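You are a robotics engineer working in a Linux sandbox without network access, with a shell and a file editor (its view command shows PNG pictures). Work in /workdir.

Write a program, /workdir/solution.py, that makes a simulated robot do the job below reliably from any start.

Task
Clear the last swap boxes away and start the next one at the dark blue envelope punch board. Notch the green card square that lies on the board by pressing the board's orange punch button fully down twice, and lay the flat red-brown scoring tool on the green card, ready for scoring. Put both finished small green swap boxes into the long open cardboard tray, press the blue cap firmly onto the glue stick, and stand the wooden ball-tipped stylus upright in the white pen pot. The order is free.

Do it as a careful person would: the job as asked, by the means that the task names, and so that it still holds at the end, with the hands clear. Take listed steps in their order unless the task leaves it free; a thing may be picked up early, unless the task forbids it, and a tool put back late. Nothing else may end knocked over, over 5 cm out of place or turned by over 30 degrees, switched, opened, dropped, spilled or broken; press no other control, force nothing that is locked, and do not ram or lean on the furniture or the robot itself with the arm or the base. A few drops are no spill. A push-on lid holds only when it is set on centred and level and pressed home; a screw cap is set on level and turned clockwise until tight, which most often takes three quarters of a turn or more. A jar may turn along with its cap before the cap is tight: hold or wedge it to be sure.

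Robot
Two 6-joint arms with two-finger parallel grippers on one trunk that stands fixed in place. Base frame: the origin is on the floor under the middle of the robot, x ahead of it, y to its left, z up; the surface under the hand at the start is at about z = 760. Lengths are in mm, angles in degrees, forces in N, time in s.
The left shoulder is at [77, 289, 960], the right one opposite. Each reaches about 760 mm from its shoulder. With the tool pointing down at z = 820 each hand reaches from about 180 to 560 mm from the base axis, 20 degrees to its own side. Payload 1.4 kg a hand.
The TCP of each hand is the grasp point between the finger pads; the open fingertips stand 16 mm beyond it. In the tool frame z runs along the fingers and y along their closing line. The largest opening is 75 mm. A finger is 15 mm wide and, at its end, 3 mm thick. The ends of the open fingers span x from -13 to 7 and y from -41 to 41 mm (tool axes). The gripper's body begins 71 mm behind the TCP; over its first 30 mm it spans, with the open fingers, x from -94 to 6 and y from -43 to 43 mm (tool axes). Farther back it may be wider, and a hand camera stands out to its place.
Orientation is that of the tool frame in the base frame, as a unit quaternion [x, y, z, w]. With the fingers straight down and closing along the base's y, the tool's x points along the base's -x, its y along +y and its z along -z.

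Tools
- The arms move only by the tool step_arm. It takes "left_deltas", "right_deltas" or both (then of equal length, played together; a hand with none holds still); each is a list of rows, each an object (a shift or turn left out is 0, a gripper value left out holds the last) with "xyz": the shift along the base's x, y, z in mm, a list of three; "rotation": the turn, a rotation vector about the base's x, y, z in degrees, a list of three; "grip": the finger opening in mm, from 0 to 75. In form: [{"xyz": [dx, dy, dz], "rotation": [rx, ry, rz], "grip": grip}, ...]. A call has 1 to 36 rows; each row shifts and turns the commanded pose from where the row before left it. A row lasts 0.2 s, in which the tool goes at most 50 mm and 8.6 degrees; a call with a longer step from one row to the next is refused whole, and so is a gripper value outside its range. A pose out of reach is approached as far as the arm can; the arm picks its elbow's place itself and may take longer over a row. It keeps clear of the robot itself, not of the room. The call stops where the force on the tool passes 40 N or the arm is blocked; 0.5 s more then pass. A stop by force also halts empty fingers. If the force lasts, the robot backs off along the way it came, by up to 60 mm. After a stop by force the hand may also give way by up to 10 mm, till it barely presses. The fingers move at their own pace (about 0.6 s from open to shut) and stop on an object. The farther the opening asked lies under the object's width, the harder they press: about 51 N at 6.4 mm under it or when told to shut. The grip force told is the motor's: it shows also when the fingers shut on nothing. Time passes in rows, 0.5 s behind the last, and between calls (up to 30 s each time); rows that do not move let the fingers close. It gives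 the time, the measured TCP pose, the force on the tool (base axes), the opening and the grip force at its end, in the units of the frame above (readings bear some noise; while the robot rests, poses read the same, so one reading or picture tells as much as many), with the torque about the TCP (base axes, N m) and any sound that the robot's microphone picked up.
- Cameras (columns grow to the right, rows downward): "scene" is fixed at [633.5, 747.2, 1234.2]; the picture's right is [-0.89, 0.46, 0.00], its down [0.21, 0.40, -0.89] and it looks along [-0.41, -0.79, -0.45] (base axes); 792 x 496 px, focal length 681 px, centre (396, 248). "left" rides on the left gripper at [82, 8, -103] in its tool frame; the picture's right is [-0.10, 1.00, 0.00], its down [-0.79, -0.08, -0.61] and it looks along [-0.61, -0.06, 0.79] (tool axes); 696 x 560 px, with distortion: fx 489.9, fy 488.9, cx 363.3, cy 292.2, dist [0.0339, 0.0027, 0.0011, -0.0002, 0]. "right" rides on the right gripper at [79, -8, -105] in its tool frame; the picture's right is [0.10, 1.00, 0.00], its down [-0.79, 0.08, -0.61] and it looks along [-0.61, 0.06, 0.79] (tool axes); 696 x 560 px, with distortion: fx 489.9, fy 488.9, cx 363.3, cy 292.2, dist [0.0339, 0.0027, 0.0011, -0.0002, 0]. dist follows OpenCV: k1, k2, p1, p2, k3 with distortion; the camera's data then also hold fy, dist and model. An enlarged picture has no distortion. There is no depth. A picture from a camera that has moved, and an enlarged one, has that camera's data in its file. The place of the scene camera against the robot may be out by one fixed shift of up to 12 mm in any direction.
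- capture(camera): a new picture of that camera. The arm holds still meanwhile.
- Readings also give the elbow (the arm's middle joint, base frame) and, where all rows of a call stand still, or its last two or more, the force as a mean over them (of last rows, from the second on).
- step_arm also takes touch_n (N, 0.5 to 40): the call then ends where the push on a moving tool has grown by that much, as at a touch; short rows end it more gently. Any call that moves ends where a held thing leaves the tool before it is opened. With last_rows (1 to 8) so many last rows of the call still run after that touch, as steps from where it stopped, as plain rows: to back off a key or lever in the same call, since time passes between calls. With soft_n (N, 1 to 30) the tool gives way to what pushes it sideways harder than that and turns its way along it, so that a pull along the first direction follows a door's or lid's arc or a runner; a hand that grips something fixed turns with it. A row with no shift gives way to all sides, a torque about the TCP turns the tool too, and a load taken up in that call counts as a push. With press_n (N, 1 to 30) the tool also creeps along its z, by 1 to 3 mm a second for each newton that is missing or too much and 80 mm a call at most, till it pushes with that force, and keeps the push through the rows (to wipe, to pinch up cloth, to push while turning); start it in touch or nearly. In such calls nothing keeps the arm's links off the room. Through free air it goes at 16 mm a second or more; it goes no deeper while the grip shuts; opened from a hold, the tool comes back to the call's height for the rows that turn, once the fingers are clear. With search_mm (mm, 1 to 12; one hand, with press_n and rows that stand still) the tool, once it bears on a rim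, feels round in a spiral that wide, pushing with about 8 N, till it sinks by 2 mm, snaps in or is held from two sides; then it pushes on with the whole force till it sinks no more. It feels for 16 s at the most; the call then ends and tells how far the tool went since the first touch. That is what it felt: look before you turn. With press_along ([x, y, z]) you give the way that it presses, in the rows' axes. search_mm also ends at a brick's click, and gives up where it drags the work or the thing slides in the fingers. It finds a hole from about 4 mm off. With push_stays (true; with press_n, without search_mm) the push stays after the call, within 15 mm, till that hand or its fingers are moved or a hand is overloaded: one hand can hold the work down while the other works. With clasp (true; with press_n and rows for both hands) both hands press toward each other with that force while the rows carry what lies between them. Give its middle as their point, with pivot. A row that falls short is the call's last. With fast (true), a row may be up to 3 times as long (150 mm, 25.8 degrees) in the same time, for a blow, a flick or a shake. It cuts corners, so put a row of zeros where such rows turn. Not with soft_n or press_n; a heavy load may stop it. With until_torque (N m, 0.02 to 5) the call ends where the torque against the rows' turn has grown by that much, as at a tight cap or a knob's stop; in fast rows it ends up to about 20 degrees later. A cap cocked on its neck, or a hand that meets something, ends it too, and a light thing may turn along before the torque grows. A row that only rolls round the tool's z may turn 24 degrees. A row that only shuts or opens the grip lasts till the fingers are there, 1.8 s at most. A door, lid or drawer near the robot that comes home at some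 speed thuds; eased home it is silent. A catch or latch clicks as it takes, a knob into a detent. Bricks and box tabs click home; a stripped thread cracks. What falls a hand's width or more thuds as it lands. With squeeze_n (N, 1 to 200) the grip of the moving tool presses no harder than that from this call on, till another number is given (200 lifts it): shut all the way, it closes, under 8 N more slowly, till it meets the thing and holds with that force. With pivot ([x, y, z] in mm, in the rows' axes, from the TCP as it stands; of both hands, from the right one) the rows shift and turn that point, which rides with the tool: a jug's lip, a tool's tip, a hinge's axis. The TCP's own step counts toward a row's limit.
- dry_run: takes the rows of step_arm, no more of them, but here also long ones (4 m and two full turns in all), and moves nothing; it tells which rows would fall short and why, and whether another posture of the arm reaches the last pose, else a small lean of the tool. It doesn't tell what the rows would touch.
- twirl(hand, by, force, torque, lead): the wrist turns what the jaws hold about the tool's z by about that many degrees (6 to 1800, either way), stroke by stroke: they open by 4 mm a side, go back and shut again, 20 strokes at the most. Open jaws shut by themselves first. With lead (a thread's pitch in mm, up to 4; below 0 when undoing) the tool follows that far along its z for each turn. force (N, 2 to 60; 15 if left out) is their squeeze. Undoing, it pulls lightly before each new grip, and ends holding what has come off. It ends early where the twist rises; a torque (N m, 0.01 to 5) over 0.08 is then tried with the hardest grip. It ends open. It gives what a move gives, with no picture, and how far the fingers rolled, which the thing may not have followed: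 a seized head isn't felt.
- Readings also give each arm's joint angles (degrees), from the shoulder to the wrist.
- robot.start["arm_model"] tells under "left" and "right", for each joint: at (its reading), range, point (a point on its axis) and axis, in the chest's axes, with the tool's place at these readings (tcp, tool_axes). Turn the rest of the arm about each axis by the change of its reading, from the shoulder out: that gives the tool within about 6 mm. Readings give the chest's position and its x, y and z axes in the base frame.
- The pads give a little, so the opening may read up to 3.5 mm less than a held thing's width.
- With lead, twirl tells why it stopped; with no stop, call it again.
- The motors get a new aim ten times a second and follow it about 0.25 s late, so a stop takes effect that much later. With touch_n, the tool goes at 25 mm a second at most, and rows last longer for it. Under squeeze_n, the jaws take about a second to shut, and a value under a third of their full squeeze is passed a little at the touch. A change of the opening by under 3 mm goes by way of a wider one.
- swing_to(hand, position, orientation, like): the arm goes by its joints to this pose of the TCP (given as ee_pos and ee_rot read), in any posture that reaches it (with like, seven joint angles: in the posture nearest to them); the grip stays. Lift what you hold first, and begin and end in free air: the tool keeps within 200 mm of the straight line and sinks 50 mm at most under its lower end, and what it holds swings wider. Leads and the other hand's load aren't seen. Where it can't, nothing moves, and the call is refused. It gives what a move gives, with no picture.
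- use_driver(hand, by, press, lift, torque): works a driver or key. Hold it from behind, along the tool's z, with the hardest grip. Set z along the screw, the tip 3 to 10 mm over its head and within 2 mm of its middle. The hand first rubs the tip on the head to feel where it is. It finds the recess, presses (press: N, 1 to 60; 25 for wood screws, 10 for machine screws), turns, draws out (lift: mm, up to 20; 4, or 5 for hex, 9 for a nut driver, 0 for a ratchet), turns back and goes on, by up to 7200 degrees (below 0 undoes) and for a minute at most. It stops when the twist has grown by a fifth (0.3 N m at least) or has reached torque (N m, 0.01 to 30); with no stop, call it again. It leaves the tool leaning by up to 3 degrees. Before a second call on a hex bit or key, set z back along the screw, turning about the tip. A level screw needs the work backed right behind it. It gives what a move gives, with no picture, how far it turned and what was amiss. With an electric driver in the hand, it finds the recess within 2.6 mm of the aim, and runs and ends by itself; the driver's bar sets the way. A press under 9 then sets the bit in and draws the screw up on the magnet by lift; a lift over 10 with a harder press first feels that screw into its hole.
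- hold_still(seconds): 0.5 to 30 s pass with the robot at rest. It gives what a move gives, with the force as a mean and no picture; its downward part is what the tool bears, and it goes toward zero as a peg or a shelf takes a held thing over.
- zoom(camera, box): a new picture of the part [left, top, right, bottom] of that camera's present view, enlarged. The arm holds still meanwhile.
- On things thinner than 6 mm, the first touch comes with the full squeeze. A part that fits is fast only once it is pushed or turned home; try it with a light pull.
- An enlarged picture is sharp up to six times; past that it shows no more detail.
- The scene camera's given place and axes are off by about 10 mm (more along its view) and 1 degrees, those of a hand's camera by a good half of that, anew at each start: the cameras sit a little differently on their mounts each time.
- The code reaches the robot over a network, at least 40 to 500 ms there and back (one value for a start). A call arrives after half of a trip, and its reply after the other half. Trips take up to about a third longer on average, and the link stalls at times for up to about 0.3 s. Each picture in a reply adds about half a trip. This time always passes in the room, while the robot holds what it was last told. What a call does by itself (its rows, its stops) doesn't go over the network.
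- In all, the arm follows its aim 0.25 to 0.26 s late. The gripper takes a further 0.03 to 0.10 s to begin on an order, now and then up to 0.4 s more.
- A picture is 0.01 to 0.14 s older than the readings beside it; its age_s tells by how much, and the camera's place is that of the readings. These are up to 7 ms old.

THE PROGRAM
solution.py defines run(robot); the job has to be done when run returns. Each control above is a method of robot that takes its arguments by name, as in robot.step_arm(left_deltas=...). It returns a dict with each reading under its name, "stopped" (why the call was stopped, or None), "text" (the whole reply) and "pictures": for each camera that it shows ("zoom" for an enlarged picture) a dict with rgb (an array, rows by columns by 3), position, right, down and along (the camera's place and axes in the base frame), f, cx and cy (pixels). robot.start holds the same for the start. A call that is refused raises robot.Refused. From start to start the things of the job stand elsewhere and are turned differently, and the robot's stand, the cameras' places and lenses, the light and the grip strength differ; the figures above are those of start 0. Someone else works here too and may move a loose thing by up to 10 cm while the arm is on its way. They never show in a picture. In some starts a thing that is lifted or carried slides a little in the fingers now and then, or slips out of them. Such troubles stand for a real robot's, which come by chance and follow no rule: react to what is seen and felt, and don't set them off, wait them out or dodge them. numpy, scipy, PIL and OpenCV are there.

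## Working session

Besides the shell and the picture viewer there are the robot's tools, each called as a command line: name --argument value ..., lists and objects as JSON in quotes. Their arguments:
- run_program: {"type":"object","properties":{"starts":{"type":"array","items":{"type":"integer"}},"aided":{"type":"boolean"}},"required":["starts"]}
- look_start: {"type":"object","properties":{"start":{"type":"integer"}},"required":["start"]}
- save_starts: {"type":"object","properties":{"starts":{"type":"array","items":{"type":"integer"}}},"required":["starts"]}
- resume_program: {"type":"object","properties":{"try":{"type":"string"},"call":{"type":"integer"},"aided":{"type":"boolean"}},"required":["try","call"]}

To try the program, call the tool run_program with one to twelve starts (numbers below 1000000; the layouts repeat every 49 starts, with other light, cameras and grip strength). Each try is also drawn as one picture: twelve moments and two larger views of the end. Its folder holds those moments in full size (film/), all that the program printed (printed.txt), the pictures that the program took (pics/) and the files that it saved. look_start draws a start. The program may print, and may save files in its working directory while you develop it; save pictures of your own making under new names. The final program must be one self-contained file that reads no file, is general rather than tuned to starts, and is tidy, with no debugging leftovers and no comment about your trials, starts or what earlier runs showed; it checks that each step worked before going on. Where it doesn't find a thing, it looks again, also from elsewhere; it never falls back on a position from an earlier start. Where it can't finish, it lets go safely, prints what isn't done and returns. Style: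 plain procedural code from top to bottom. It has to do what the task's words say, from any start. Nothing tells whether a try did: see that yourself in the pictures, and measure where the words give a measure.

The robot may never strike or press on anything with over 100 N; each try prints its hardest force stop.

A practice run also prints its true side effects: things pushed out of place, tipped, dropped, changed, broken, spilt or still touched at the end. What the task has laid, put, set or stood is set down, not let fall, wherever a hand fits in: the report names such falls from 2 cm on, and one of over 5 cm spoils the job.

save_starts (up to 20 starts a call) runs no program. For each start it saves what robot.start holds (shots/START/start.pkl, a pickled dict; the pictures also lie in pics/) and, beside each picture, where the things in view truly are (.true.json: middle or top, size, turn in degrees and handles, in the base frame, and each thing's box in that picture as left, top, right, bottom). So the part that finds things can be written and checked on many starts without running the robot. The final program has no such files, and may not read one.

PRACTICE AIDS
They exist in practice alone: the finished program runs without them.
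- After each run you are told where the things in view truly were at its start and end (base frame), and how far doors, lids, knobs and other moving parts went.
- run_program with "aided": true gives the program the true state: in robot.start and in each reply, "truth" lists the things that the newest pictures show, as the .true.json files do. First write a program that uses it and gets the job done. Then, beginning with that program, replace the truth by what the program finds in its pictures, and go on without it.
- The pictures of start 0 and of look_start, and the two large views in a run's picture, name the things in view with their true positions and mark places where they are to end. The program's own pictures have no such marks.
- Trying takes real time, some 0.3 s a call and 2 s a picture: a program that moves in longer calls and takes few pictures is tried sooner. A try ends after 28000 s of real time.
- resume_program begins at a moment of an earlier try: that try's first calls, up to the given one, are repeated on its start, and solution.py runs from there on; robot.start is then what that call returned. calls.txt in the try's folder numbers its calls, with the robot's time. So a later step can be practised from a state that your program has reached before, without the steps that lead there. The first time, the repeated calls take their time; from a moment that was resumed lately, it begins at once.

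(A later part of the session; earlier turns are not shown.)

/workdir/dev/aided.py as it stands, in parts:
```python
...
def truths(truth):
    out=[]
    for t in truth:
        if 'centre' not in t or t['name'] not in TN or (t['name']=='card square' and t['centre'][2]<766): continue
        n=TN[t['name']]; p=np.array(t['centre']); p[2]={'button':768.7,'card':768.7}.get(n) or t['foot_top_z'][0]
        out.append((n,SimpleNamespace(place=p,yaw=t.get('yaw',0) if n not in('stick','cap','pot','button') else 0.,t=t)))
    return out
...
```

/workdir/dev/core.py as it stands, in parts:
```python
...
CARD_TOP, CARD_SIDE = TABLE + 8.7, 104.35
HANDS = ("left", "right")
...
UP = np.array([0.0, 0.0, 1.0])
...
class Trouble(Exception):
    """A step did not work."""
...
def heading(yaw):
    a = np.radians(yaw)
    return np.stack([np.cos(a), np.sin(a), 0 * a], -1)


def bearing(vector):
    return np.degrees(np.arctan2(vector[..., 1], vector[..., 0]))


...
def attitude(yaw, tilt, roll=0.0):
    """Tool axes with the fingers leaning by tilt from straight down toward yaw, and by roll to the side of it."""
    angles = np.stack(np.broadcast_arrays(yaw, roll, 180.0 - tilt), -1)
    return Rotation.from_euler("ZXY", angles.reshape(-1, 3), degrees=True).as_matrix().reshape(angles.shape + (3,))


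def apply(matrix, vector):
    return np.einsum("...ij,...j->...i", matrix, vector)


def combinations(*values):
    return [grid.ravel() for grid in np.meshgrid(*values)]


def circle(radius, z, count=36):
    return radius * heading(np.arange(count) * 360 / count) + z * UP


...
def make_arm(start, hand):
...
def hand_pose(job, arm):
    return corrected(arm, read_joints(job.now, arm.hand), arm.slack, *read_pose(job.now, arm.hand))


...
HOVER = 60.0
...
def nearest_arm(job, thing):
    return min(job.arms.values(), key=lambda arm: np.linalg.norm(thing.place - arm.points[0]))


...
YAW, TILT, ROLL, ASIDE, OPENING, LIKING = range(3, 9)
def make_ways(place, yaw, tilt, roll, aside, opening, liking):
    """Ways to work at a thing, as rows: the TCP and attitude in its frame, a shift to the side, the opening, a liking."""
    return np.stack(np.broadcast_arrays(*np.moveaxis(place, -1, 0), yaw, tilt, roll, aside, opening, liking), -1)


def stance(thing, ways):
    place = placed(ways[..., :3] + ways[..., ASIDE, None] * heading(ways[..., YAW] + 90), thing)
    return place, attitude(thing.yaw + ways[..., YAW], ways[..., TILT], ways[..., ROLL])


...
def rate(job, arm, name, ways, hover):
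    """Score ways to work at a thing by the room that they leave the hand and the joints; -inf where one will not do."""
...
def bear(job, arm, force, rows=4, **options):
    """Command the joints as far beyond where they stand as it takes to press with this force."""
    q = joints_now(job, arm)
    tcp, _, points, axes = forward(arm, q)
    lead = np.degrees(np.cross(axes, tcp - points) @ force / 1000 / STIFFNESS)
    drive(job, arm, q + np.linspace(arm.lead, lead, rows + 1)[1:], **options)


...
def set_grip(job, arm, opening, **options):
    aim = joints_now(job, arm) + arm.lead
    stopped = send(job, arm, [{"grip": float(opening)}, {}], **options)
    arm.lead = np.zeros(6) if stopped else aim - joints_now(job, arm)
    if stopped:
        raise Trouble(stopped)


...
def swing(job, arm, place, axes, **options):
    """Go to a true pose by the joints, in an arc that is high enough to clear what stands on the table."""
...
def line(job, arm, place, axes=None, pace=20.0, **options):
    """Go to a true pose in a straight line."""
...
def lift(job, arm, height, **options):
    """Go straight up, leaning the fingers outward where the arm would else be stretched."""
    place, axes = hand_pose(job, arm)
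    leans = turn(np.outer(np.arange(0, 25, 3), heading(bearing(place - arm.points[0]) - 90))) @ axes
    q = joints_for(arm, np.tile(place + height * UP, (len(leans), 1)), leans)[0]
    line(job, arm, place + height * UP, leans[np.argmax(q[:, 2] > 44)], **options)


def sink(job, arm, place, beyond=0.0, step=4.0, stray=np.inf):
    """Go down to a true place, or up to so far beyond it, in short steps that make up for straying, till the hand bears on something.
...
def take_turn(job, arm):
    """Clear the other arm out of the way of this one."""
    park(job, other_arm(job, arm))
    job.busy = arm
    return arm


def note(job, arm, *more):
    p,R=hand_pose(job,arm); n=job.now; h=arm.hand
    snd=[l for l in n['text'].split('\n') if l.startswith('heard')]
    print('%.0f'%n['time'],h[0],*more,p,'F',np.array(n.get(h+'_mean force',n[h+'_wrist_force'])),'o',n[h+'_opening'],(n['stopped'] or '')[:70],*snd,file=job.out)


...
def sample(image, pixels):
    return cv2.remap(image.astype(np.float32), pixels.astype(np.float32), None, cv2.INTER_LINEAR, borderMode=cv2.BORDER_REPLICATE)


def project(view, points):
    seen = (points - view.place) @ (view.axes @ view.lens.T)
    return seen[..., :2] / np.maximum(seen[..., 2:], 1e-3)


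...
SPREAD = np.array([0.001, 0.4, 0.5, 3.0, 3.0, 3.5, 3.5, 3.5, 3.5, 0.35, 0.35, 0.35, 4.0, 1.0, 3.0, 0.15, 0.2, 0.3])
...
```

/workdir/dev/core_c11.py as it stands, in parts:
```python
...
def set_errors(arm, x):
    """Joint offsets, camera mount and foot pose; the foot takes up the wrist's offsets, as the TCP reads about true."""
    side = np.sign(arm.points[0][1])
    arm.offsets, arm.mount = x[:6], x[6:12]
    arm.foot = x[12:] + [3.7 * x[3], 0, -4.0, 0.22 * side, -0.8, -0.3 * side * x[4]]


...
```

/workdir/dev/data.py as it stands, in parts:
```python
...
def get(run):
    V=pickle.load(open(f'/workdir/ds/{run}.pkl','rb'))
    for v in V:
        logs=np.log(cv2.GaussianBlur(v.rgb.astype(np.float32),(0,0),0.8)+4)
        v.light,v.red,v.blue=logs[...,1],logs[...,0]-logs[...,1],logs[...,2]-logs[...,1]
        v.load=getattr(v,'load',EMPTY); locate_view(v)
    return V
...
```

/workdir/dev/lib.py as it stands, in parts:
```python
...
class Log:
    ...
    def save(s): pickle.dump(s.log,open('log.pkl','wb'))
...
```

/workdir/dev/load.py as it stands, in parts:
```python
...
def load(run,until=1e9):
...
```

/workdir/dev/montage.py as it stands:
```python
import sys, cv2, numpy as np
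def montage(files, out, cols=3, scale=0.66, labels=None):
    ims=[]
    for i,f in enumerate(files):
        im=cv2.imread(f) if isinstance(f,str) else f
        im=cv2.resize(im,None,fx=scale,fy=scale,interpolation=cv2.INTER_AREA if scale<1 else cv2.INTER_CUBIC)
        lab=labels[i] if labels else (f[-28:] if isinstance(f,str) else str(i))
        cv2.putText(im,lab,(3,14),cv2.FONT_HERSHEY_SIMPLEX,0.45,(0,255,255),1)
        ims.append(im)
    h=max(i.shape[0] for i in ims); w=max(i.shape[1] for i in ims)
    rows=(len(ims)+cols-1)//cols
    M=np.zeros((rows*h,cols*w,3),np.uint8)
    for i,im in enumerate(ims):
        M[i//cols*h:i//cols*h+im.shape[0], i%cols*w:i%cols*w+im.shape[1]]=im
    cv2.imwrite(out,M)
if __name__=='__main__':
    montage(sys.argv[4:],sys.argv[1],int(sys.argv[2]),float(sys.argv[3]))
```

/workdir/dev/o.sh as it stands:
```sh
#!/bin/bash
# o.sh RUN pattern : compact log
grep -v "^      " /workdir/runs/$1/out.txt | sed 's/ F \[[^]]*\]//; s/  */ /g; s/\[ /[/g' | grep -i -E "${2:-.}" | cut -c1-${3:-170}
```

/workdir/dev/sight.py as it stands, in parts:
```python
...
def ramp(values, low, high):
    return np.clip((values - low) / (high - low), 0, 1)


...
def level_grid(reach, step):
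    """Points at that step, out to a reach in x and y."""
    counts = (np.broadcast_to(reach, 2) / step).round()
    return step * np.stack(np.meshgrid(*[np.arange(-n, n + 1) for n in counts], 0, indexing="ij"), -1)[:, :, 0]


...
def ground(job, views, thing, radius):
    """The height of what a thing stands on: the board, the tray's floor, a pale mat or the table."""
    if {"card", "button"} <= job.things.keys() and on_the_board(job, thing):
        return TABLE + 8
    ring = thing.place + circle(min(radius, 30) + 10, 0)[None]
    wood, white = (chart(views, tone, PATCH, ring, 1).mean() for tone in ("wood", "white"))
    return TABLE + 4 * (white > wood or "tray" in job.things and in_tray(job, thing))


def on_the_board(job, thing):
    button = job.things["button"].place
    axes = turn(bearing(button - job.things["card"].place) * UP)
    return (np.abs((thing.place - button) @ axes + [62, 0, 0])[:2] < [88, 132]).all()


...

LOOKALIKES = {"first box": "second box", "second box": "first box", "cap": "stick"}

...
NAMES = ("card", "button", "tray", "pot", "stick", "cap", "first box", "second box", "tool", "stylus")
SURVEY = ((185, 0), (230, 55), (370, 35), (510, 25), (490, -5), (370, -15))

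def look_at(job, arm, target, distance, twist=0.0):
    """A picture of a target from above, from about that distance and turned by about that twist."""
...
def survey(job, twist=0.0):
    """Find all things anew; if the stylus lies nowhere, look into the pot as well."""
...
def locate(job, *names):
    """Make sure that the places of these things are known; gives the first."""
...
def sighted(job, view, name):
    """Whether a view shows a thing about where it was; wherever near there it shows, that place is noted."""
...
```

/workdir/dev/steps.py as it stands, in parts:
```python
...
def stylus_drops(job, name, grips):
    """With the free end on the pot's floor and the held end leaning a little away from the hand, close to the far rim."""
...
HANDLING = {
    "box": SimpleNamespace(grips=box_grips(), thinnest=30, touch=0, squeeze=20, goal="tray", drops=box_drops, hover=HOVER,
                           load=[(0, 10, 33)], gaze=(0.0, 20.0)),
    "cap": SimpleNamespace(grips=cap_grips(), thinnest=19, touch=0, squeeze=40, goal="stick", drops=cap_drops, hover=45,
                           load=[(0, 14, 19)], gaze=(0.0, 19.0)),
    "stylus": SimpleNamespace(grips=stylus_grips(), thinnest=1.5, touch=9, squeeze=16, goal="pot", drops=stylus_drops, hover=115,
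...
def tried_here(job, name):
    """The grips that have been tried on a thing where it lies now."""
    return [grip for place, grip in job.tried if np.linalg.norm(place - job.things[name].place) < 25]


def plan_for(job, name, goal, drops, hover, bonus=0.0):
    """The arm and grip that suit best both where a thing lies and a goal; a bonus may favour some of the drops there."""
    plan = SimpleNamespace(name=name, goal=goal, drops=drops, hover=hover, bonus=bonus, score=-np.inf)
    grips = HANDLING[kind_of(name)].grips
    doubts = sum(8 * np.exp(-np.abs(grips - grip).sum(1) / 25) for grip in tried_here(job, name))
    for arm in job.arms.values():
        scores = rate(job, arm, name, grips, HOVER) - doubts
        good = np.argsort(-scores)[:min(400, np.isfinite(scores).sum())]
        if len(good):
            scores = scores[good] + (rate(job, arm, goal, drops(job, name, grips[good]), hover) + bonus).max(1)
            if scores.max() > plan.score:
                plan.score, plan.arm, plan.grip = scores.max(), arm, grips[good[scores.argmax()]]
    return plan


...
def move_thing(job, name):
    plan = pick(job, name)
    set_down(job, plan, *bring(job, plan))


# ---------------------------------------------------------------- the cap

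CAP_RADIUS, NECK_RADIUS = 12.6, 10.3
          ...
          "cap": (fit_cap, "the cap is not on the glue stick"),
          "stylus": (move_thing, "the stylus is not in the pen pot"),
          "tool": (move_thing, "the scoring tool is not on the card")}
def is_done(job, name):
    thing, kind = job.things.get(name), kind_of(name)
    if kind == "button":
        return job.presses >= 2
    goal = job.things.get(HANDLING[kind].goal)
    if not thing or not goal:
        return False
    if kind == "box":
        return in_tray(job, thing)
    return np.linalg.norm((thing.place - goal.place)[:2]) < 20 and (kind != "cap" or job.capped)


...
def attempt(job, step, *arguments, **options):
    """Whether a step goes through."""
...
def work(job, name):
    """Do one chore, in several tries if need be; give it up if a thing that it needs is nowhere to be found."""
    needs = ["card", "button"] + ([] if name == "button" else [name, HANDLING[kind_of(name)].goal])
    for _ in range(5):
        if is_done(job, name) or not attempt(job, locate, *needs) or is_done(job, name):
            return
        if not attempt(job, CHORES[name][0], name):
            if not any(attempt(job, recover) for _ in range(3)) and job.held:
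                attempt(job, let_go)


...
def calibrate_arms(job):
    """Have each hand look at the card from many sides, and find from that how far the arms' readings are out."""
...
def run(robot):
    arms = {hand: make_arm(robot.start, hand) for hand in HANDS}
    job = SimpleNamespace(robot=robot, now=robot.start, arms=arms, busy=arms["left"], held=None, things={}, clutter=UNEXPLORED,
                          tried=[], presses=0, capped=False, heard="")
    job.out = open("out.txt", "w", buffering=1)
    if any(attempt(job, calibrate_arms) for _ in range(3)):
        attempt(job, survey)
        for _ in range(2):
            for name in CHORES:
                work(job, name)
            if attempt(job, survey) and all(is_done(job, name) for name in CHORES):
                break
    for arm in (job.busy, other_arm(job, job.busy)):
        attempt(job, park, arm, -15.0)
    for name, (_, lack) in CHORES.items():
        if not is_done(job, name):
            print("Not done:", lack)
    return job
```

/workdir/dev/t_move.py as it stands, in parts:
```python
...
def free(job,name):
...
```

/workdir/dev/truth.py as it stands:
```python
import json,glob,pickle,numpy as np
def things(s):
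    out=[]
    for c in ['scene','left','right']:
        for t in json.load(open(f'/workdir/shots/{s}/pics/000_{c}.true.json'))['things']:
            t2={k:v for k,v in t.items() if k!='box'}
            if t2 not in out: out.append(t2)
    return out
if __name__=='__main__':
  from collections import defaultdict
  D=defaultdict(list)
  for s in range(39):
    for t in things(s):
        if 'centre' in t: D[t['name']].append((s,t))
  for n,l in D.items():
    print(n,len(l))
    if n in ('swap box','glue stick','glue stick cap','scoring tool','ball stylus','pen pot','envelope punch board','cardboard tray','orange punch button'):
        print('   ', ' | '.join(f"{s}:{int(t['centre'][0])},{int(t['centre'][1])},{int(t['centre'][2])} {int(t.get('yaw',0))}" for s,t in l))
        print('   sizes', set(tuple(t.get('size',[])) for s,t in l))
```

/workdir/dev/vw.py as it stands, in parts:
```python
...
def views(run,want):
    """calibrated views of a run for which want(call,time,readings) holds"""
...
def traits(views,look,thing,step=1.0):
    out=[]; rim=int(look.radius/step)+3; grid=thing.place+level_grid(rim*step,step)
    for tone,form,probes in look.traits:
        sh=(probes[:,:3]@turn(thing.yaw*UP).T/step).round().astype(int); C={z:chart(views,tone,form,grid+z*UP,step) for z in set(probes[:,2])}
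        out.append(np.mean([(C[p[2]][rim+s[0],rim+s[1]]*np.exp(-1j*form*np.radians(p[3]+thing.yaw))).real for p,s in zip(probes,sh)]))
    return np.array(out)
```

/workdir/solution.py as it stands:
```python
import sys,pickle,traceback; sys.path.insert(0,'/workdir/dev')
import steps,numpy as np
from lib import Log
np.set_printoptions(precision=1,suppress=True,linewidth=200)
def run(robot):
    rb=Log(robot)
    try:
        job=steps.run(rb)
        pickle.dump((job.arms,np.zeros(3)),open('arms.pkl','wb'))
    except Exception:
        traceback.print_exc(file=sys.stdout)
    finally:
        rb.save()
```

run_program --starts '[42,44]'

```text
start 42: the program ran to its end; ended at 632 s after 389 calls; force stops 1, the hardest at 40 N; side effects: none; picture: runs/063_start42/film.png
truly, at the start (base frame, mm): orange punch button middle [399.0, 50.0, 787.0], slid to -0.0 (shut 0.0, open 8.0); swap box middle [549.0, 215.0, 773.0], turned -90.0 degrees; cardboard tray top [328.0, 398.0, 764.0], turned -33.0 degrees; swap box middle [549.0, 125.0, 773.0], turned -90.0 degrees; glue stick middle [549.0, 15.0, 804.0], turned -90.0 degrees; scoring tool middle [246.0, -183.0, 763.0], turned -120.0 degrees; card square middle [335.0, 50.0, 768.0]; ball stylus middle [383.0, -259.0, 764.0], turned -148.0 degrees; pen pot top [440.0, -145.0, 764.0], turned -90.0 degrees; pen pot middle [440.0, -145.0, 809.0], turned -90.0 degrees; envelope punch board middle [341.0, 49.0, 771.0], turned -90.0 degrees; circle punch lever middle [547.0, -276.0, 802.0], turned to -0.0 degrees (shut 0.0, open 7.0); glue stick cap middle [550.0, -70.0, 778.0], turned -90.0 degrees; cardboard tray middle [328.0, 398.0, 774.0], turned -33.0 degrees; circle punch middle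 [553.0, -275.0, 775.0], turned -86.0 degrees; heart punch lever middle [554.0, -385.0, 803.0], turned to -0.0 degrees (shut 0.0, open 7.0)
truly, at the end (base frame, mm): orange punch button middle [400.0, 50.0, 787.0], slid to -0.0 (shut 0.0, open 8.0); swap box middle [361.0, 371.0, 773.0], turned 167.0 degrees; cardboard tray top [329.0, 398.0, 764.0], turned -33.0 degrees; swap box middle [292.0, 423.0, 773.0], turned -103.0 degrees; glue stick middle [550.0, 15.0, 804.0], turned -90.0 degrees; scoring tool middle [330.0, 49.0, 771.0], turned -112.0 degrees; card square middle [335.0, 50.0, 768.0]; ball stylus middle [455.0, -168.0, 817.0], turned 115.0 degrees; pen pot top [442.0, -148.0, 764.0], turned -90.0 degrees; pen pot middle [442.0, -148.0, 809.0], turned -90.0 degrees; cardboard tray middle [329.0, 398.0, 774.0], turned -33.0 degrees; envelope punch board middle [341.0, 49.0, 771.0], turned -90.0 degrees; circle punch lever middle [547.0, -276.0, 802.0], turned to -0.0 degrees (shut 0.0, open 7.0); circle punch middle [553.0, -275.0, 775.0], turned -86.0 degrees; heart punch lever middle [554.0, -385.0, 803.0], turned to -0.0 degrees (shut 0.0, open 7.0); glue stick cap middle [550.0, 15.0, 838.0], turned -91.0 degrees
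truly, parts that move: orange punch button slides from 0 (shut) to 8 (open) mm: -0 at the start, -0 to 8 on the way, -0 at the end; circle punch lever turns from 0 (shut) to 7 (open) degrees: -0 at the start, -0 to -0 on the way, -0 at the end; heart punch lever turns from 0 (shut) to 7 (open) degrees: -0 at the start, -0 to -0 on the way, -0 at the end; flower embosser lever turns from 0 (shut) to 7 (open) degrees: -0 at the start, -0 to -0 on the way, -0 at the end; kitchen scale tare button slides from 0 (shut) to 2 (open) mm: -0 at the start, -0 to -0 on the way, -0 at the end
cal [334.2  53.4  -0.1 104.6] 0.54 [0.8 0.8 1.5] [9, 9]
cal [334.1  53.4  -0.1 104.6] 0.54 [0.8 0.8 1.5] [9, 9]
Not done: a swap box is not in the tray

start 44: the program ran to its end; ended at 518 s after 309 calls; force stops 1, the hardest at 42 N; side effects: none; picture: runs/063_start44/film.png
truly, at the start (base frame, mm): orange punch button middle [399.0, 0.0, 787.0], slid to -0.0 (shut 0.0, open 8.0); swap box middle [549.0, 165.0, 773.0], turned -90.0 degrees; cardboard tray top [291.0, 271.0, 764.0], turned 108.0 degrees; swap box middle [549.0, 75.0, 773.0], turned -90.0 degrees; glue stick middle [549.0, -35.0, 804.0], turned -90.0 degrees; scoring tool middle [220.0, -137.0, 763.0], turned 91.0 degrees; card square middle [335.0, 0.0, 768.0]; ball stylus middle [369.0, -308.0, 764.0], turned -20.0 degrees; pen pot top [361.0, -219.0, 764.0], turned 87.0 degrees; pen pot middle [361.0, -219.0, 809.0], turned 87.0 degrees; envelope punch board middle [341.0, -1.0, 771.0], turned -90.0 degrees; cardboard tray middle [291.0, 271.0, 774.0], turned 108.0 degrees; glue stick cap middle [550.0, -120.0, 778.0], turned -90.0 degrees; circle punch lever middle [547.0, -326.0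, 802.0], turned to -0.0 degrees (shut 0.0, open 7.0); circle punch middle [553.0, -325.0, 775.0], turned -86.0 degrees; heart punch lever middle [554.0, -435.0, 803.0], turned to -0.0 degrees (shut 0.0, open 7.0)
truly, at the end (base frame, mm): orange punch button middle [399.0, 0.0, 787.0], slid to -0.0 (shut 0.0, open 8.0); swap box middle [306.0, 227.0, 773.0], turned 148.0 degrees; swap box middle [277.0, 312.0, 773.0], turned -142.0 degrees; glue stick middle [550.0, -35.0, 804.0], turned -90.0 degrees; scoring tool middle [332.0, 2.0, 771.0], turned 61.0 degrees; card square middle [335.0, 0.0, 768.0]; ball stylus middle [373.0, -240.0, 816.0], turned 119.0 degrees; pen pot top [362.0, -221.0, 764.0], turned 87.0 degrees; pen pot middle [362.0, -221.0, 809.0], turned 87.0 degrees; cardboard tray middle [291.0, 271.0, 774.0], turned 108.0 degrees; circle punch lever middle [547.0, -326.0, 802.0], turned to -0.0 degrees (shut 0.0, open 7.0); envelope punch board middle [341.0, -1.0, 771.0], turned -90.0 degrees; circle punch middle [553.0, -325.0, 775.0], turned -86.0 degrees; glue stick cap middle [550.0, -35.0, 838.0], turned -71.0 degrees; card square middle [554.0, 336.0, 763.0]; heart punch lever middle [554.0, -435.0, 803.0], turned to -0.0 degrees (shut 0.0, open 7.0)
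truly, parts that move: orange punch button slides from 0 (shut) to 8 (open) mm: -0 at the start, -0 to 8 on the way, -0 at the end; circle punch lever turns from 0 (shut) to 7 (open) degrees: -0 at the start, -0 to -0 on the way, -0 at the end; heart punch lever turns from 0 (shut) to 7 (open) degrees: -0 at the start, -0 to -0 on the way, -0 at the end; flower embosser lever turns from 0 (shut) to 7 (open) degrees: -0 at the start, -0 to -0 on the way, -0 at the end; kitchen scale tare button slides from 0 (shut) to 2 (open) mm: -0 at the start, -0 to -0 on the way, -0 at the end; green ink pad lid turns from 0 (shut) to 180 (open) degrees: -0 at the start, -0 to -0 on the way, -0 at the end
cal [333.8  -1.3  -0.  104.2] 0.62 [0.9 0.9 1.4] [9, 9]
cal [333.8  -1.3  -0.  104.2] 0.59 [0.8 0.9 1.4] [9, 9]
```

```bash
cd /workdir; grep -n "box\|survey\|tray" runs/063_start42/out.txt | cut -c1-110 | head -60; echo; bash dev/o.sh 063_start44 "tool|aside|TROUBLE" 200; cat dev/vw.py
```

```text
2:107 l survey 
5:      tray [326.5 403.  760. ] 147 0.69 
9:      first box [549.  219.5 764. ] 90 0.59 
10:      second box [548.5 129.  764. ] 90 0.58 
23:158 l sighted first box [549.  219.5 764. ] [0. 0. 0.] 0 0.71 [548.5 220.  843.4] F [-1.3 -0.9  0.3] o 52.1
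24:168 l at first box -4.426801141070541 [549.1 217.3 781.3] F [ 4.1 -1.2  0.9] o 51.8 
25:170 l shut first box [-2.   0.  21.7  0.   0.   0.   0.  52.  -0. ] [549.7 217.6 781.3] F [ 2.8 -0.6  1.1] 
26:175 l sighted tray NO [306.  380.2 996.5] F [5.7 2.7 2.6] o 35.1 
27:178 l sighted tray NO [ 314.7  375.  1000.6] F [ 0.  -0.6 -2. ] o 35.1 
28:181 l sighted tray [331.  405.5 760. ] [4.5 2.5 0. ] 0 0.43 [ 247.2  342.9 1044.7] F [2.1 1.5 2.3] o 35.3 
31:198 l sighted first box [360.6 377.2 764. ] [ 1.   0.5 -4.6] 180 0.67 [ 306.5  367.2 1002.6] F [ 0.1  0.4 -
32:203 l sighted second box [548.  129.5 764. ] [-0.5  0.5  0. ] 0 0.66 [528.2 128.2 849.7] F [-4.1  2.5  0.6]
33:213 l at second box 0.8436858561467488 [543.7 129.6 788.3] F [1.1 0.1 1.1] o 70.3 
34:216 l shut second box [  0.    4.4  23.5 270.   16.    0.    0.   70.   -0. ] [542.9 130.1 785.5] F [-3.9  
35:222 l sighted tray NO [ 309.2  380.5 1002.2] F [2.8 0.4 0.5] o 53.0 
36:224 l sighted tray NO [ 319.6  376.  1001.6] F [3.1 0.9 1.2] o 53.0 
37:227 l sighted tray [326.5 403.  760. ] [0. 0. 0.] 0 0.40 [ 248.3  345.2 1046.6] F [0.8 1.8 0.2] o 53.0 
40:245 l sighted second box [291.2 429.  764. ] [ 0.5 -0.5 -4. ] 1 0.65 [ 242.2  408.2 1001.1] F [-1.1  0.6 -2
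77:500 l survey 
80:      tray [327. 403. 760.] 147 0.69 
84:      first box [360. 377. 764.] 166 0.62 
87:540 r survey 
90:      tray [327. 404. 760.] 147 0.70 
94:      first box [360. 377. 764.] 166 0.62 
97:582 l survey 
100:      tray [331. 401. 760.] 147 0.61 
104:      first box [360. 376. 764.] 168 0.65 
105:      second box [291. 428. 764.] 78 0.61 
108:622 r survey 
111:      tray [328. 403. 760.] 147 0.69 
115:      first box [360. 377. 764.] 166 0.63 

142 r press 39 [393.2 -4.9 809.2] o 0.0 stopped in row 5 (right hand): the force on the tool passed its limit heard: click
421 r sighted tool NO [238.2 -146. 835.1] o 75.2 
424 r sighted tool [221. -196.5 760. ] [3. -58. 0.] 1 0.66 [218.6 -142.7 955.8] o 75.2 
426 r sighted tool [221. -205.5 760. ] [0. -9. 0.] -1 0.89 [222.4 -205.7 985.1] o 75.2 
429 r sighted tool [222.5 -204.5 760. ] [1.5 1. 0. ] 1 0.91 [240.3 -214.1 836.1] o 75.2 
440 r at tool 0.7180223601640137 [243.1 -211.3 777.4] o 74.6 
447 r shut tool [-7. 0. 16.7 0. 0. 0. -20. 74. -0. ] [246.3 -209.1 777.7] o 16.4 
466 r sighted tool [331.4 -0.4 768. ] [1.5 1. -4.9] 1 0.91 [265.2 -77.7 1008.5] o 74.9 
import sys; sys.path.insert(0,'/workdir/dev')
from steps import *
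import pickle
np.set_printoptions(precision=2,suppress=True,linewidth=200)
def views(run,want):
    """calibrated views of a run for which want(call,time,readings) holds"""
    run='/workdir/runs/'+run; L=pickle.load(open(run+'/log.pkl','rb')); st=L[0][2]; A=pickle.load(open(run+'/arms.pkl','rb'))[0]; V=[]; last=st
    for a in A.values(): a.slack=np.zeros(6); a.load=EMPTY
    for i,(n,k,r) in enumerate(L):
        if 'time' in r:
            for h in HANDS: A[h].slack=np.clip(A[h].slack+read_joints(r,h)-read_joints(last,h),-BACKLASH,BACKLASH)
            last=r
        if i and r['pictures'] and k['camera'] in HANDS and want(i,last['time'],last):
            v=make_view(list(r['pictures'].values())[0],A[k['camera']],last); v.call=i; v.time=last['time']; v.zoom=n=='zoom'; V.append(v)
    return V
def traits(views,look,thing,step=1.0):
    out=[]; rim=int(look.radius/step)+3; grid=thing.place+level_grid(rim*step,step)
    for tone,form,probes in look.traits:
        sh=(probes[:,:3]@turn(thing.yaw*UP).T/step).round().astype(int); C={z:chart(views,tone,form,grid+z*UP,step) for z in set(probes[:,2])}
        out.append(np.mean([(C[p[2]][rim+s[0],rim+s[1]]*np.exp(-1j*form*np.radians(p[3]+thing.yaw))).real for p,s in zip(probes,sh)]))
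    return np.array(out)
```

```bash
cd /workdir; ls runs/062_start44/pics | grep png | tr '\n' ' '; grep capture runs/062_start44/calls.txt | awk '$2>330' | awk '{printf "%s:%s ",$1,$2}'
```

```text
000_left.png 000_right.png 000_scene.png 004_left.png 006_left.png 009_left.png 011_left.png 014_left.png 016_left.png 019_left.png 021_left.png 024_left.png 028_right.png 031_right.png 033_right.png 036_right.png 038_right.png 040_right.png 043_right.png 045_right.png 048_right.png 051_right.png 053_right.png 056_right.png 058_right.png 061_right.png 063_right.png 067_left.png 069_left.png 072_left.png 074_left.png 076_left.png 079_left.png 083_right.png 101_right.png 117_left.png 130_left.png 143_left.png 145_left.png 161_left.png 174_left.png 178_right.png 192_right.png 196_left.png 198_zoom.png 199_zoom.png 210_zoom.png 211_zoom.png 236_right.png 239_right.png 254_right.png 267_right.png 270_left.png 272_left.png 274_left.png 291_left.png 308_right.png 310_right.png 320_right.png 332_right.png 349_right.png 351_right.png 353_right.png 365_left.png 382_left.png 384_left.png 386_left.png 388_left.png 390_left.png 392_left.png 396_right.png 398_right.png 400_right.png 402_right.png 404_right.png 406_right.png 408_right.png 410_right.png 428_right.png 445_left.png 464_left.png 482_right.png 501_right.png 513_right.png 515_right.png 517_right.png 519_right.png 521_right.png 523_right.png 525_right.png 528_left.png 530_left.png 532_left.png 534_left.png 536_left.png 538_left.png 542_right.png 204:331.0 218:350.1 230:370.3 233:382.8 235:385.7 237:388.5 253:410.7 268:439.1 270:443.4 280:460.9 291:479.8 307:501.3 309:504.1 311:507.5 322:530.8 338:553.6 340:557.0 342:559.3 344:561.6 346:564.6 348:566.7 351:572.8 353:576.2 355:578.5 357:580.6 359:583.5 361:585.7 363:592.9 365:597.4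 382:617.9 398:649.0 416:670.8 434:702.9 452:727.3 463:745.0 465:748.2 467:751.5 469:753.9 471:756.0 473:758.7 475:760.9 478:766.8 480:770.2 482:772.5 484:774.9 486:777.8 488:779.9 491:791.3 
```

```bash
cd /workdir; ulimit -v 3400000; P=runs/062_start44/pics; python dev/montage.py view/m44.png 5 0.42 $P/267_right.png $P/270_left.png $P/274_left.png $P/291_left.png $P/308_right.png $P/320_right.png $P/332_right.png $P/349_right.png $P/353_right.png $P/365_left.png $P/410_right.png $P/428_right.png $P/445_left.png $P/464_left.png $P/482_right.png
cat > dev/t_42.py <<'E'
from vw import *
V=views('063_start42',lambda i,t,r: 172<t<183 or 470<t<502)
V=[v for v in V if v.arm.hand=='left']
tray=SimpleNamespace(place=np.array([327,403,760.]),yaw=147); box=SimpleNamespace(place=np.array([291,428,764.]),yaw=78)
for v in V: print(v.time,traits([v],SHAPES['tray'],tray),traits([v],SHAPES['box'],box))
print(traits(V[3:],SHAPES['box'],box))
ims=[cv2.resize(np.where(v.free[...,None]>0,v.rgb,v.rgb//2),None,fx=.5,fy=.5) for v in V[:9]]
cv2.imwrite('/workdir/view/m42.png',np.vstack([np.hstack(ims[i:i+3]) for i in (0,3,6)])[...,::-1])
E
cd dev; timeout 100 python t_42.py
```

```text
175.4 [0.33 0.3 ] [ 0.21 -0.02 -0.04]
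177.8 [0.5  0.34] [ 0.42 -0.03  0.01]
181.1 [0.58 0.36] [ 0.   -0.03  0.  ]
486.6 [0.75 0.41] [0.58 0.23 0.46]
490.0 [0. 0.] [0. 0. 0.]
492.4 [0. 0.] [0. 0. 0.]
494.7 [0. 0.] [0. 0. 0.]
497.7 [0. 0.] [0. 0. 0.]
499.8 [0.42 0.27] [0. 0. 0.]
[0.58 0.23 0.46]
```

View /workdir/view/m44.png

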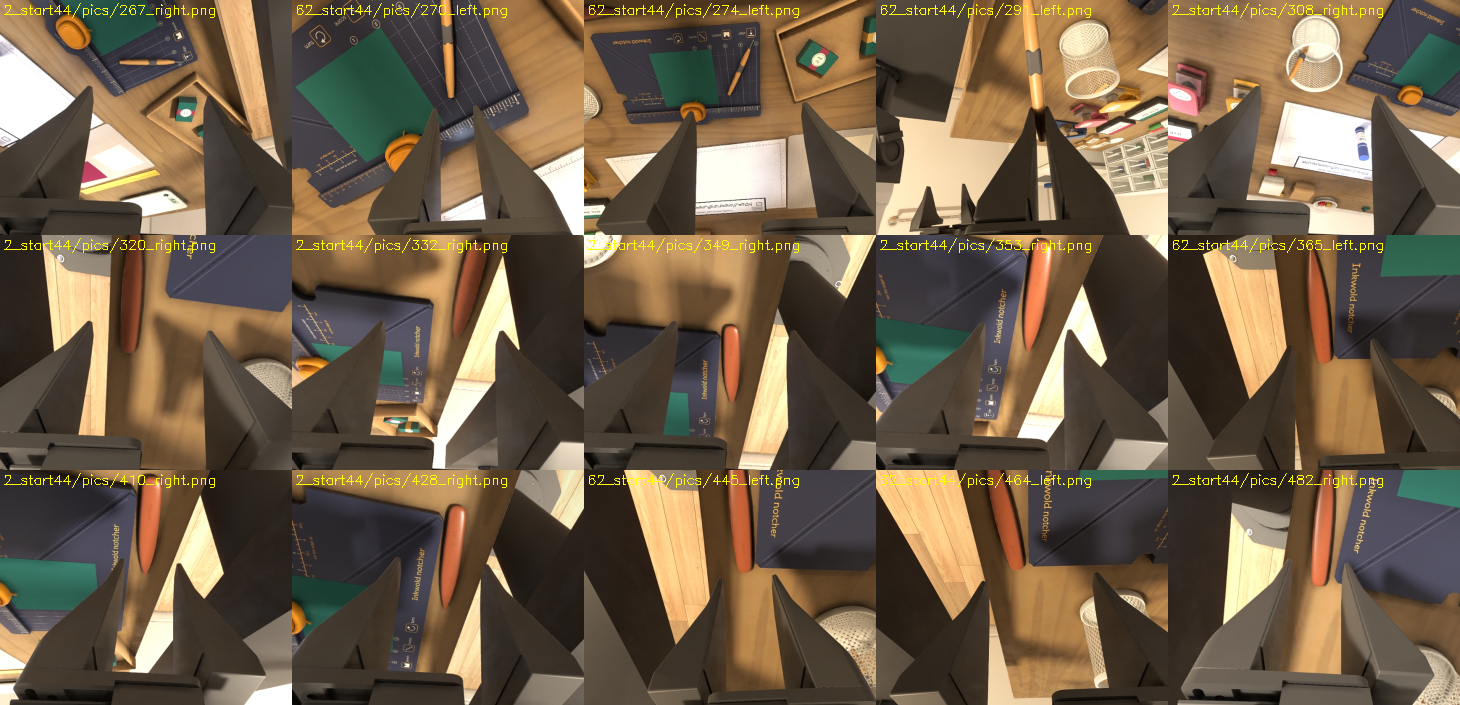

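View /workdir/view/m42.png

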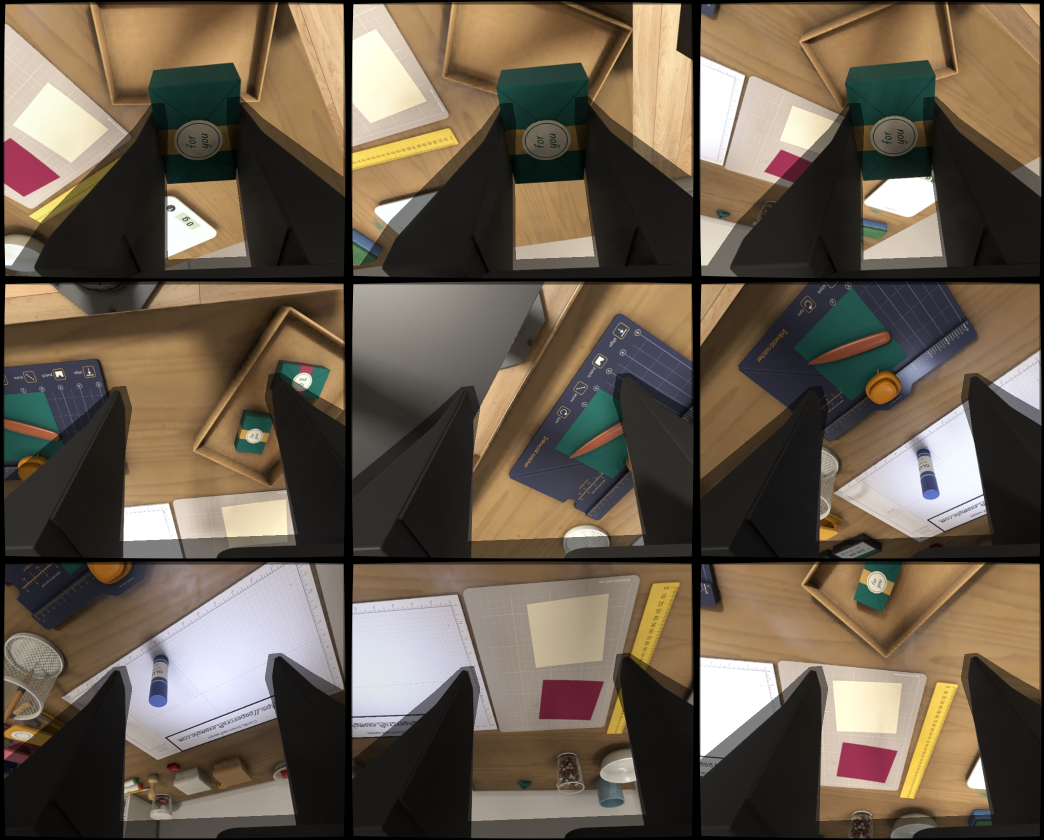

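```bash
cd /workdir; python - <<'E'
import re
s=open('dev/sight.py').read(); t=open('dev/steps.py').read()
def rep(x,a,b):
    assert x.count(a)==1,a
    return x.replace(a,b)
s=rep(s,'and on_the_board(job, thing):','and on_the_board(job, thing.place):')
s=rep(s,'def on_the_board(job, thing):','def on_the_board(job, places, margin=0.0):')
s=rep(s,'    return (np.abs((thing.place - button) @ axes + [62, 0, 0])[:2] < [88, 132]).all()',
 '    return (np.abs((places - button) @ axes + [62, 0, 0])[..., :2] - margin < [88, 132]).all(-1)')
s=rep(s,'SURVEY = ((185, 0), (230, 55), (370, 35), (510, 25), (490, -5), (370, -15))','SURVEY = ((185, 0), (230, 55), (370, 35), (510, 25), (490, -5), (370, -15), (260, -30))')
s=rep(s,'LOOKALIKES = {','''def slant_in_pot(job, views):
    """The stylus's foot in the pot's frame, the yaw toward which it leans and by how much, from the streak of its wood."""
    feet = level_grid(33, 3.0).reshape(-1, 3)
    feet = feet[np.linalg.norm(feet, axis=1) < 35]
    ways = circle(34, 0, 90)[:, None] - feet
    ways[..., 2] = np.sqrt(106 ** 2 - (ways ** 2).sum(-1)).clip(None, 93)
    ways /= np.linalg.norm(ways, axis=-1, keepdims=True)
    fit = 0.0
    for view in views:
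        streak = cv2.morphologyEx(cv2.blur(view.red - view.blue, (5, 5)), cv2.MORPH_TOPHAT, np.ones((23, 23)))
        streak = cv2.GaussianBlur(ramp(streak, 0.15, 0.45) * view.free, (0, 0), 2.5)
        for length in range(4, 104, 5):
            fit = fit + sample(streak, project(view, job.things["pot"].place + 6 * UP + feet + length * ways))
    way, foot = np.unravel_index(fit.argmax(), fit.shape)
    note(job, job.busy, "slant", feet[foot], bearing(ways[way, foot]), np.degrees(np.arccos(ways[way, foot, 2])), fit[ways[..., 2] > 0.9].max(), fit[ways[..., 2] < 0.85].max())
    return feet[foot] + 6 * UP, bearing(ways[way, foot]), np.degrees(np.arccos(ways[way, foot, 2]))


LOOKALIKES = {''')
t=rep(t,'''    doubts = sum(8 * np.exp(-np.abs(grips - grip).sum(1) / 25) for grip in tried_here(job, name))
''','''    doubts = 25 * astride_board(job, name, grips) + sum(8 * np.exp(-np.abs(grips - grip).sum(1) / 25) for grip in tried_here(job, name))
''')
t=rep(t,'def plan_for(','''def astride_board(job, name, grips):
    """Which grips would set a fingertip on the board while the thing lies beside it."""
    thing = job.things[name]
    places, axes = stance(thing, grips)
    tips = places + 16 * axes[..., 2] + np.multiply.outer([-0.5, 0.5], grips[:, OPENING, None] * axes[..., 1])
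    return (on_the_board(job, tips, 6) & (tips[..., 2] < CARD_TOP - 2)).any(0) & ~on_the_board(job, thing.place)


def plan_for(''')
t=rep(t,'# ---------------------------------------------------------------- the cap\n','''# ---------------------------------------------------------------- the stylus

def grips_in_pot(foot, yaw, lean):
    """Grips near the upper end of a stylus that leans in the pot, with either edge of the fingers toward the wall."""
    edge, across = combinations([1, -1], np.arange(30, 91, 5.0))
    yaws, tilts = yaw + 90 - 90 * edge, edge * (across - lean)
    pads = foot + 82 * attitude(yaw, 180 - lean)[:, 2]
    return make_ways(pads - apply(attitude(yaws, tilts), np.array([-2.0, 0.0, 9.0])), yaws, tilts, 0, 0, 21, 0.1 * across)


def stand_up(job, foot, yaw, lean):
    """Take hold of the stylus where it lies aslant in the pot, and set its foot closer to the wall that it leans on."""
    ways = np.stack([grips_in_pot(foot, yaw, lean), grips_in_pot(4 * UP + 11 * heading(yaw), yaw, 10.0)])
    scores = {hand: rate(job, arm, "pot", ways, HOVER).sum(0) for hand, arm in job.arms.items()}
    arm = job.arms[max(HANDS, key=lambda hand: scores[hand].max())]
    if scores[arm.hand].max() == -np.inf:
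        raise Trouble("no hand has room in the pot")
    (start, end), (start_axes, end_axes) = stance(job.things["pot"], ways[:, scores[arm.hand].argmax()])
    swing(job, take_turn(job, arm), start + HOVER * UP, start_axes, grip=21, rest=1)
    line(job, arm, start + 40 * UP, start_axes, rest=1)
    if sink(job, arm, start) > 4:
        raise Trouble("the fingers met something on their way into the pot")
    set_grip(job, arm, 0, squeeze_n=HANDLING["stylus"].squeeze)
    note(job, arm, "in pot", ways[:, scores[arm.hand].argmax()], hand_pose(job, arm)[0] - start)
    if job.now[arm.hand + "_opening"] < HANDLING["stylus"].thinnest:
        raise Trouble("the fingers missed the stylus in the pot")
    line(job, arm, start + 8 * UP - 3 * heading(yaw), start_axes)
    line(job, arm, end + 14 * UP, end_axes, pace=12, rest=1)
    sink(job, arm, end, 6)
    bear(job, arm, -0.5 * UP, rows=2)
    note(job, arm, "stood", hand_pose(job, arm)[0] - end)
    set_grip(job, arm, 19)
    lift(job, arm, 50, pace=12)


def stand_stylus(job, name):
    """Put the stylus into the pot, unless it is there; if it has slid aslant, stand it up."""
    if job.things[name] is not job.things["pot"]:
        move_thing(job, name)
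    pot = locate(job, "pot", name)
    if job.things[name] is pot:
        views = [look_at(job, nearest_arm(job, pot), pot.place + 70 * UP, 300, twist) for twist in (-50, 50)]
        if not any([sighted(job, view, "pot") for view in views]):
            del job.things[name]
            raise Trouble("the pot is not where it was")
        job.things[name] = job.things["pot"]
        foot, yaw, lean = slant_in_pot(job, views)
        job.upright = lean < 29
        if not job.upright:
            stand_up(job, foot, yaw, lean)


# ---------------------------------------------------------------- the cap
''')
t=rep(t,'"stylus": (move_thing, "the stylus is not in the pen pot")','"stylus": (stand_stylus, "the stylus does not stand upright in the pen pot")')
t=rep(t,'and (kind != "cap" or job.capped)','and {"cap": job.capped, "stylus": job.upright}.get(kind, True)')
t=rep(t,'capped=False, heard=""','capped=False, upright=False, heard=""')
t=rep(t,'if attempt(job, survey) and all(','if attempt(job, survey) and attempt(job, locate, *NAMES) and all(')
t=rep(t,'''    for _ in range(5):
        if is_done''','''    for _ in range(6):
        if is_done''')
open('dev/sight.py','w').write(s); open('dev/steps.py','w').write(t)
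E
cat > dev/x_up.py <<'E'
import sys,pickle,traceback; sys.path.insert(0,'/workdir/dev')
import core,steps,sight,numpy as np
from core import *
from lib import Log
np.set_printoptions(precision=1,suppress=True,linewidth=200)
def slack_drops(job,name,grips):
    w=steps.stylus_drops(job,name,grips)
    f=np.where(grips[:,:1]>15,-1,1)*np.cos(np.radians(grips[:,3,None]))
    w[...,:3]+=(16*f)[...,None]*heading(w[...,3])
    return w
steps.HANDLING['stylus'].drops=slack_drops
slant=steps.slant_in_pot
def told(job,views):
    r=slant(job,views)
    T={t['name']:t for t in job.robot.log[-1][2].get('truth',[]) if 'centre' in t}
    if 'ball stylus' in T:
        st,pot=T['ball stylus'],T['pen pot']; mine=job.things['pot'].place
        print('X slant',r[0],'%.0f %.0f'%r[1:],'centre err',mine+r[0]+53*attitude(r[1],180-r[2])[:,2]-st['centre'],'true lean',90-st['tilt'],'yaw',st['yaw'],'pot err',(mine-pot['centre'])[:2])
    return r
steps.slant_in_pot=told
def run(robot):
    rb=Log(robot)
    arms={h:make_arm(robot.start,h) for h in HANDS}
    job=SimpleNamespace(robot=rb,now=robot.start,arms=arms,busy=arms['left'],held=None,things={},clutter=steps.UNEXPLORED,tried=[],presses=0,capped=False,upright=False,heard='',out=open('out.txt','w',buffering=1))
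    try:
        steps.calibrate_arms(job); steps.survey(job); steps.work(job,'stylus')
    except Exception: traceback.print_exc(file=sys.stdout)
    pickle.dump((job.arms,np.zeros(3)),open('arms.pkl','wb')); rb.save()
E
cat dev/mkjob.py | head -40; sed -n 1,30p dev/t_room.py
```

```text
"""mkjob.py run : things+clutter+arms from the first survey of an unaided run"""
import sys; sys.path.insert(0,'/workdir/dev')
from data import *
from sight import *
run=sys.argv[1]; V=dataset(run)
t=float([l for l in open(f'/workdir/runs/{run}/out.txt') if 'calibrated' in l][0].split()[0])
i=[k for k,v in enumerate(V) if v.rd['time']>t+0.6][0]
job=SimpleNamespace(held=None); take_stock(job,V[i:i+10]); job.arms={v.arm.hand:v.arm for v in V}
pickle.dump(job,open(f'/workdir/ds/job_{run}.pk','wb')); print(job.things)
"""how often no plan exists, and whether pushing helps: t_room.py seed names [mover]"""
import os,sys,pickle,time; sys.path.insert(0,'/workdir/dev')
import steps
from steps import *
from truth import things
from aided import truths
np.set_printoptions(precision=0,suppress=True,linewidth=200)
class Go(Exception): pass
def stop(job,arm): raise Go(arm.hand)
steps.take_turn=stop
rng=np.random.default_rng(int(sys.argv[1]))
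for s in map(int,sys.argv[3:]) if sys.argv[3:] else range(39):
    st=pickle.load(open(f'/workdir/shots/{s}/start.pkl','rb')); job=SimpleNamespace(arms={h:make_arm(st,h) for h in HANDS},things={},clutter=[],tried=[])
    for n,t in sorted(truths(things(s)),key=lambda x:-x[1].place[1]): job.things[('second box' if 'first box' in job.things else 'first box') if n=='box' else n]=t
    c=job.things['card'].place
    job.clutter=[(c[0]+218+dx,c[1]-325+dy+o,16,824) for dx in range(-72,60,16) for dy in (-36,-18,0,18,36) for o in (0,-109,-226)]
    for a in job.arms.values(): set_errors(a,rng.normal(size=18)*SPREAD)
    for n in sys.argv[2].split(','):
        if n not in job.things: continue
        if n=='tool': job.things['stylus']=job.things['pot']
        job.things[n].place=job.things[n].place+[float(os.environ.get('DX',0)),0,0]
        g=HANDLING[kind_of(n)].grips; best=max(rate(job,a,n,g,HOVER).max() for a in job.arms.values())
        if best<-5:
            t0=time.time()
            try: push_aside(job,n)
            except Go as e: r='push '+str(e)
            except Trouble: r='NO PUSH'
            print(s,n,job.things[n].place,job.things[n].yaw,'%.0f'%best,r,'%.0fs'%(time.time()-t0),flush=True)
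```

```bash
cd /workdir; cat > dev/t_up.py <<'E'
import os,sys,pickle,time; sys.path.insert(0,'/workdir/dev')
from steps import *
from truth import things
from aided import truths
rng=np.random.default_rng(1)
for s in map(int,sys.argv[1:]):
    st=pickle.load(open(f'/workdir/shots/{s}/start.pkl','rb')); job=SimpleNamespace(arms={h:make_arm(st,h) for h in HANDS},things={},clutter=[],tried=[])
    for n,t in sorted(truths(things(s)),key=lambda x:-x[1].place[1]): job.things[('second box' if 'first box' in job.things else 'first box') if n=='box' else n]=t
    c=job.things['card'].place
    job.clutter=[(c[0]+218+dx,c[1]-325+dy+o,16,824) for dx in range(-72,60,16) for dy in (-36,-18,0,18,36) for o in (0,-109,-226)]
    for a in job.arms.values(): set_errors(a,rng.normal(size=18)*SPREAD)
    print(s,job.things['pot'].place.round(),[int(astride_board(job,n,HANDLING[n].grips).sum()) for n in ('tool','stylus') if n in job.things],end=' ')
    job.things['pot'].yaw=0.0; job.things['stylus']=job.things['pot']
    for yaw in range(-180,180,30):
        ways=np.stack([grips_in_pot(6*UP-34*heading(yaw),yaw,40.),grips_in_pot(4*UP+11*heading(yaw),yaw,10.)])
        sc=np.array([rate(job,a,'pot',ways,HOVER).sum(0) for a in job.arms.values()]); a,i=np.unravel_index(sc.argmax(),sc.shape)
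        print('%d:%s%d(%.0f)'%(yaw,'lr'[a],30+5*i,sc.max()),end=' ')
    print()
E
python dev/t_up.py 0 3 5 15 30 34; cp dev/x_up.py solution.py
```

```text
0 [ 440. -195.  760.] [0, 0] -180:l30(-inf) -150:l30(-inf) -120:l30(-inf) -90:r45(8) -60:r55(9) -30:r110(10) 0:r110(13) 30:r110(12) 60:r110(9) 90:r55(9) 120:r55(9) 150:l30(-inf) 
3 [ 416. -164.  760.] [0, 0] -180:l30(-inf) -150:l30(-inf) -120:l30(-inf) -90:r45(8) -60:l120(11) -30:r110(8) 0:r110(11) 30:r110(13) 60:r110(10) 90:r55(9) 120:r55(10) 150:l30(-inf) 
5 [490. -95. 760.] [0, 0] -180:l30(-inf) -150:l30(-inf) -120:l30(-inf) -90:l30(-inf) -60:l120(13) -30:l120(13) 0:r110(12) 30:r120(14) 60:r110(11) 90:r100(6) 120:l30(-inf) 150:l30(-inf) 
15 [ 490. -145.  760.] [0, 0] -180:l30(-inf) -150:l30(-inf) -120:l30(-inf) -90:l30(-inf) -60:r55(8) -30:r110(10) 0:r110(13) 30:r110(14) 60:r110(11) 90:r55(8) 120:l30(-inf) 150:l30(-inf) 
30 [ 400. -156.  760.] [0, 0] -180:l30(-inf) -150:l30(-inf) -120:l30(-inf) -90:r55(9) -60:l120(14) -30:l120(12) 0:r110(12) 30:r110(12) 60:r110(9) 90:r55(8) 120:r55(10) 150:r35(6) 
34 [ 362. -179.  760.] [0, 0] -180:r45(11) -150:r45(9) -120:r45(10) -90:l120(11) -60:l120(14) -30:l120(11) 0:r110(10) 30:r110(12) 60:r110(9) 90:r55(8) 120:r55(10) 150:r55(12) 
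```

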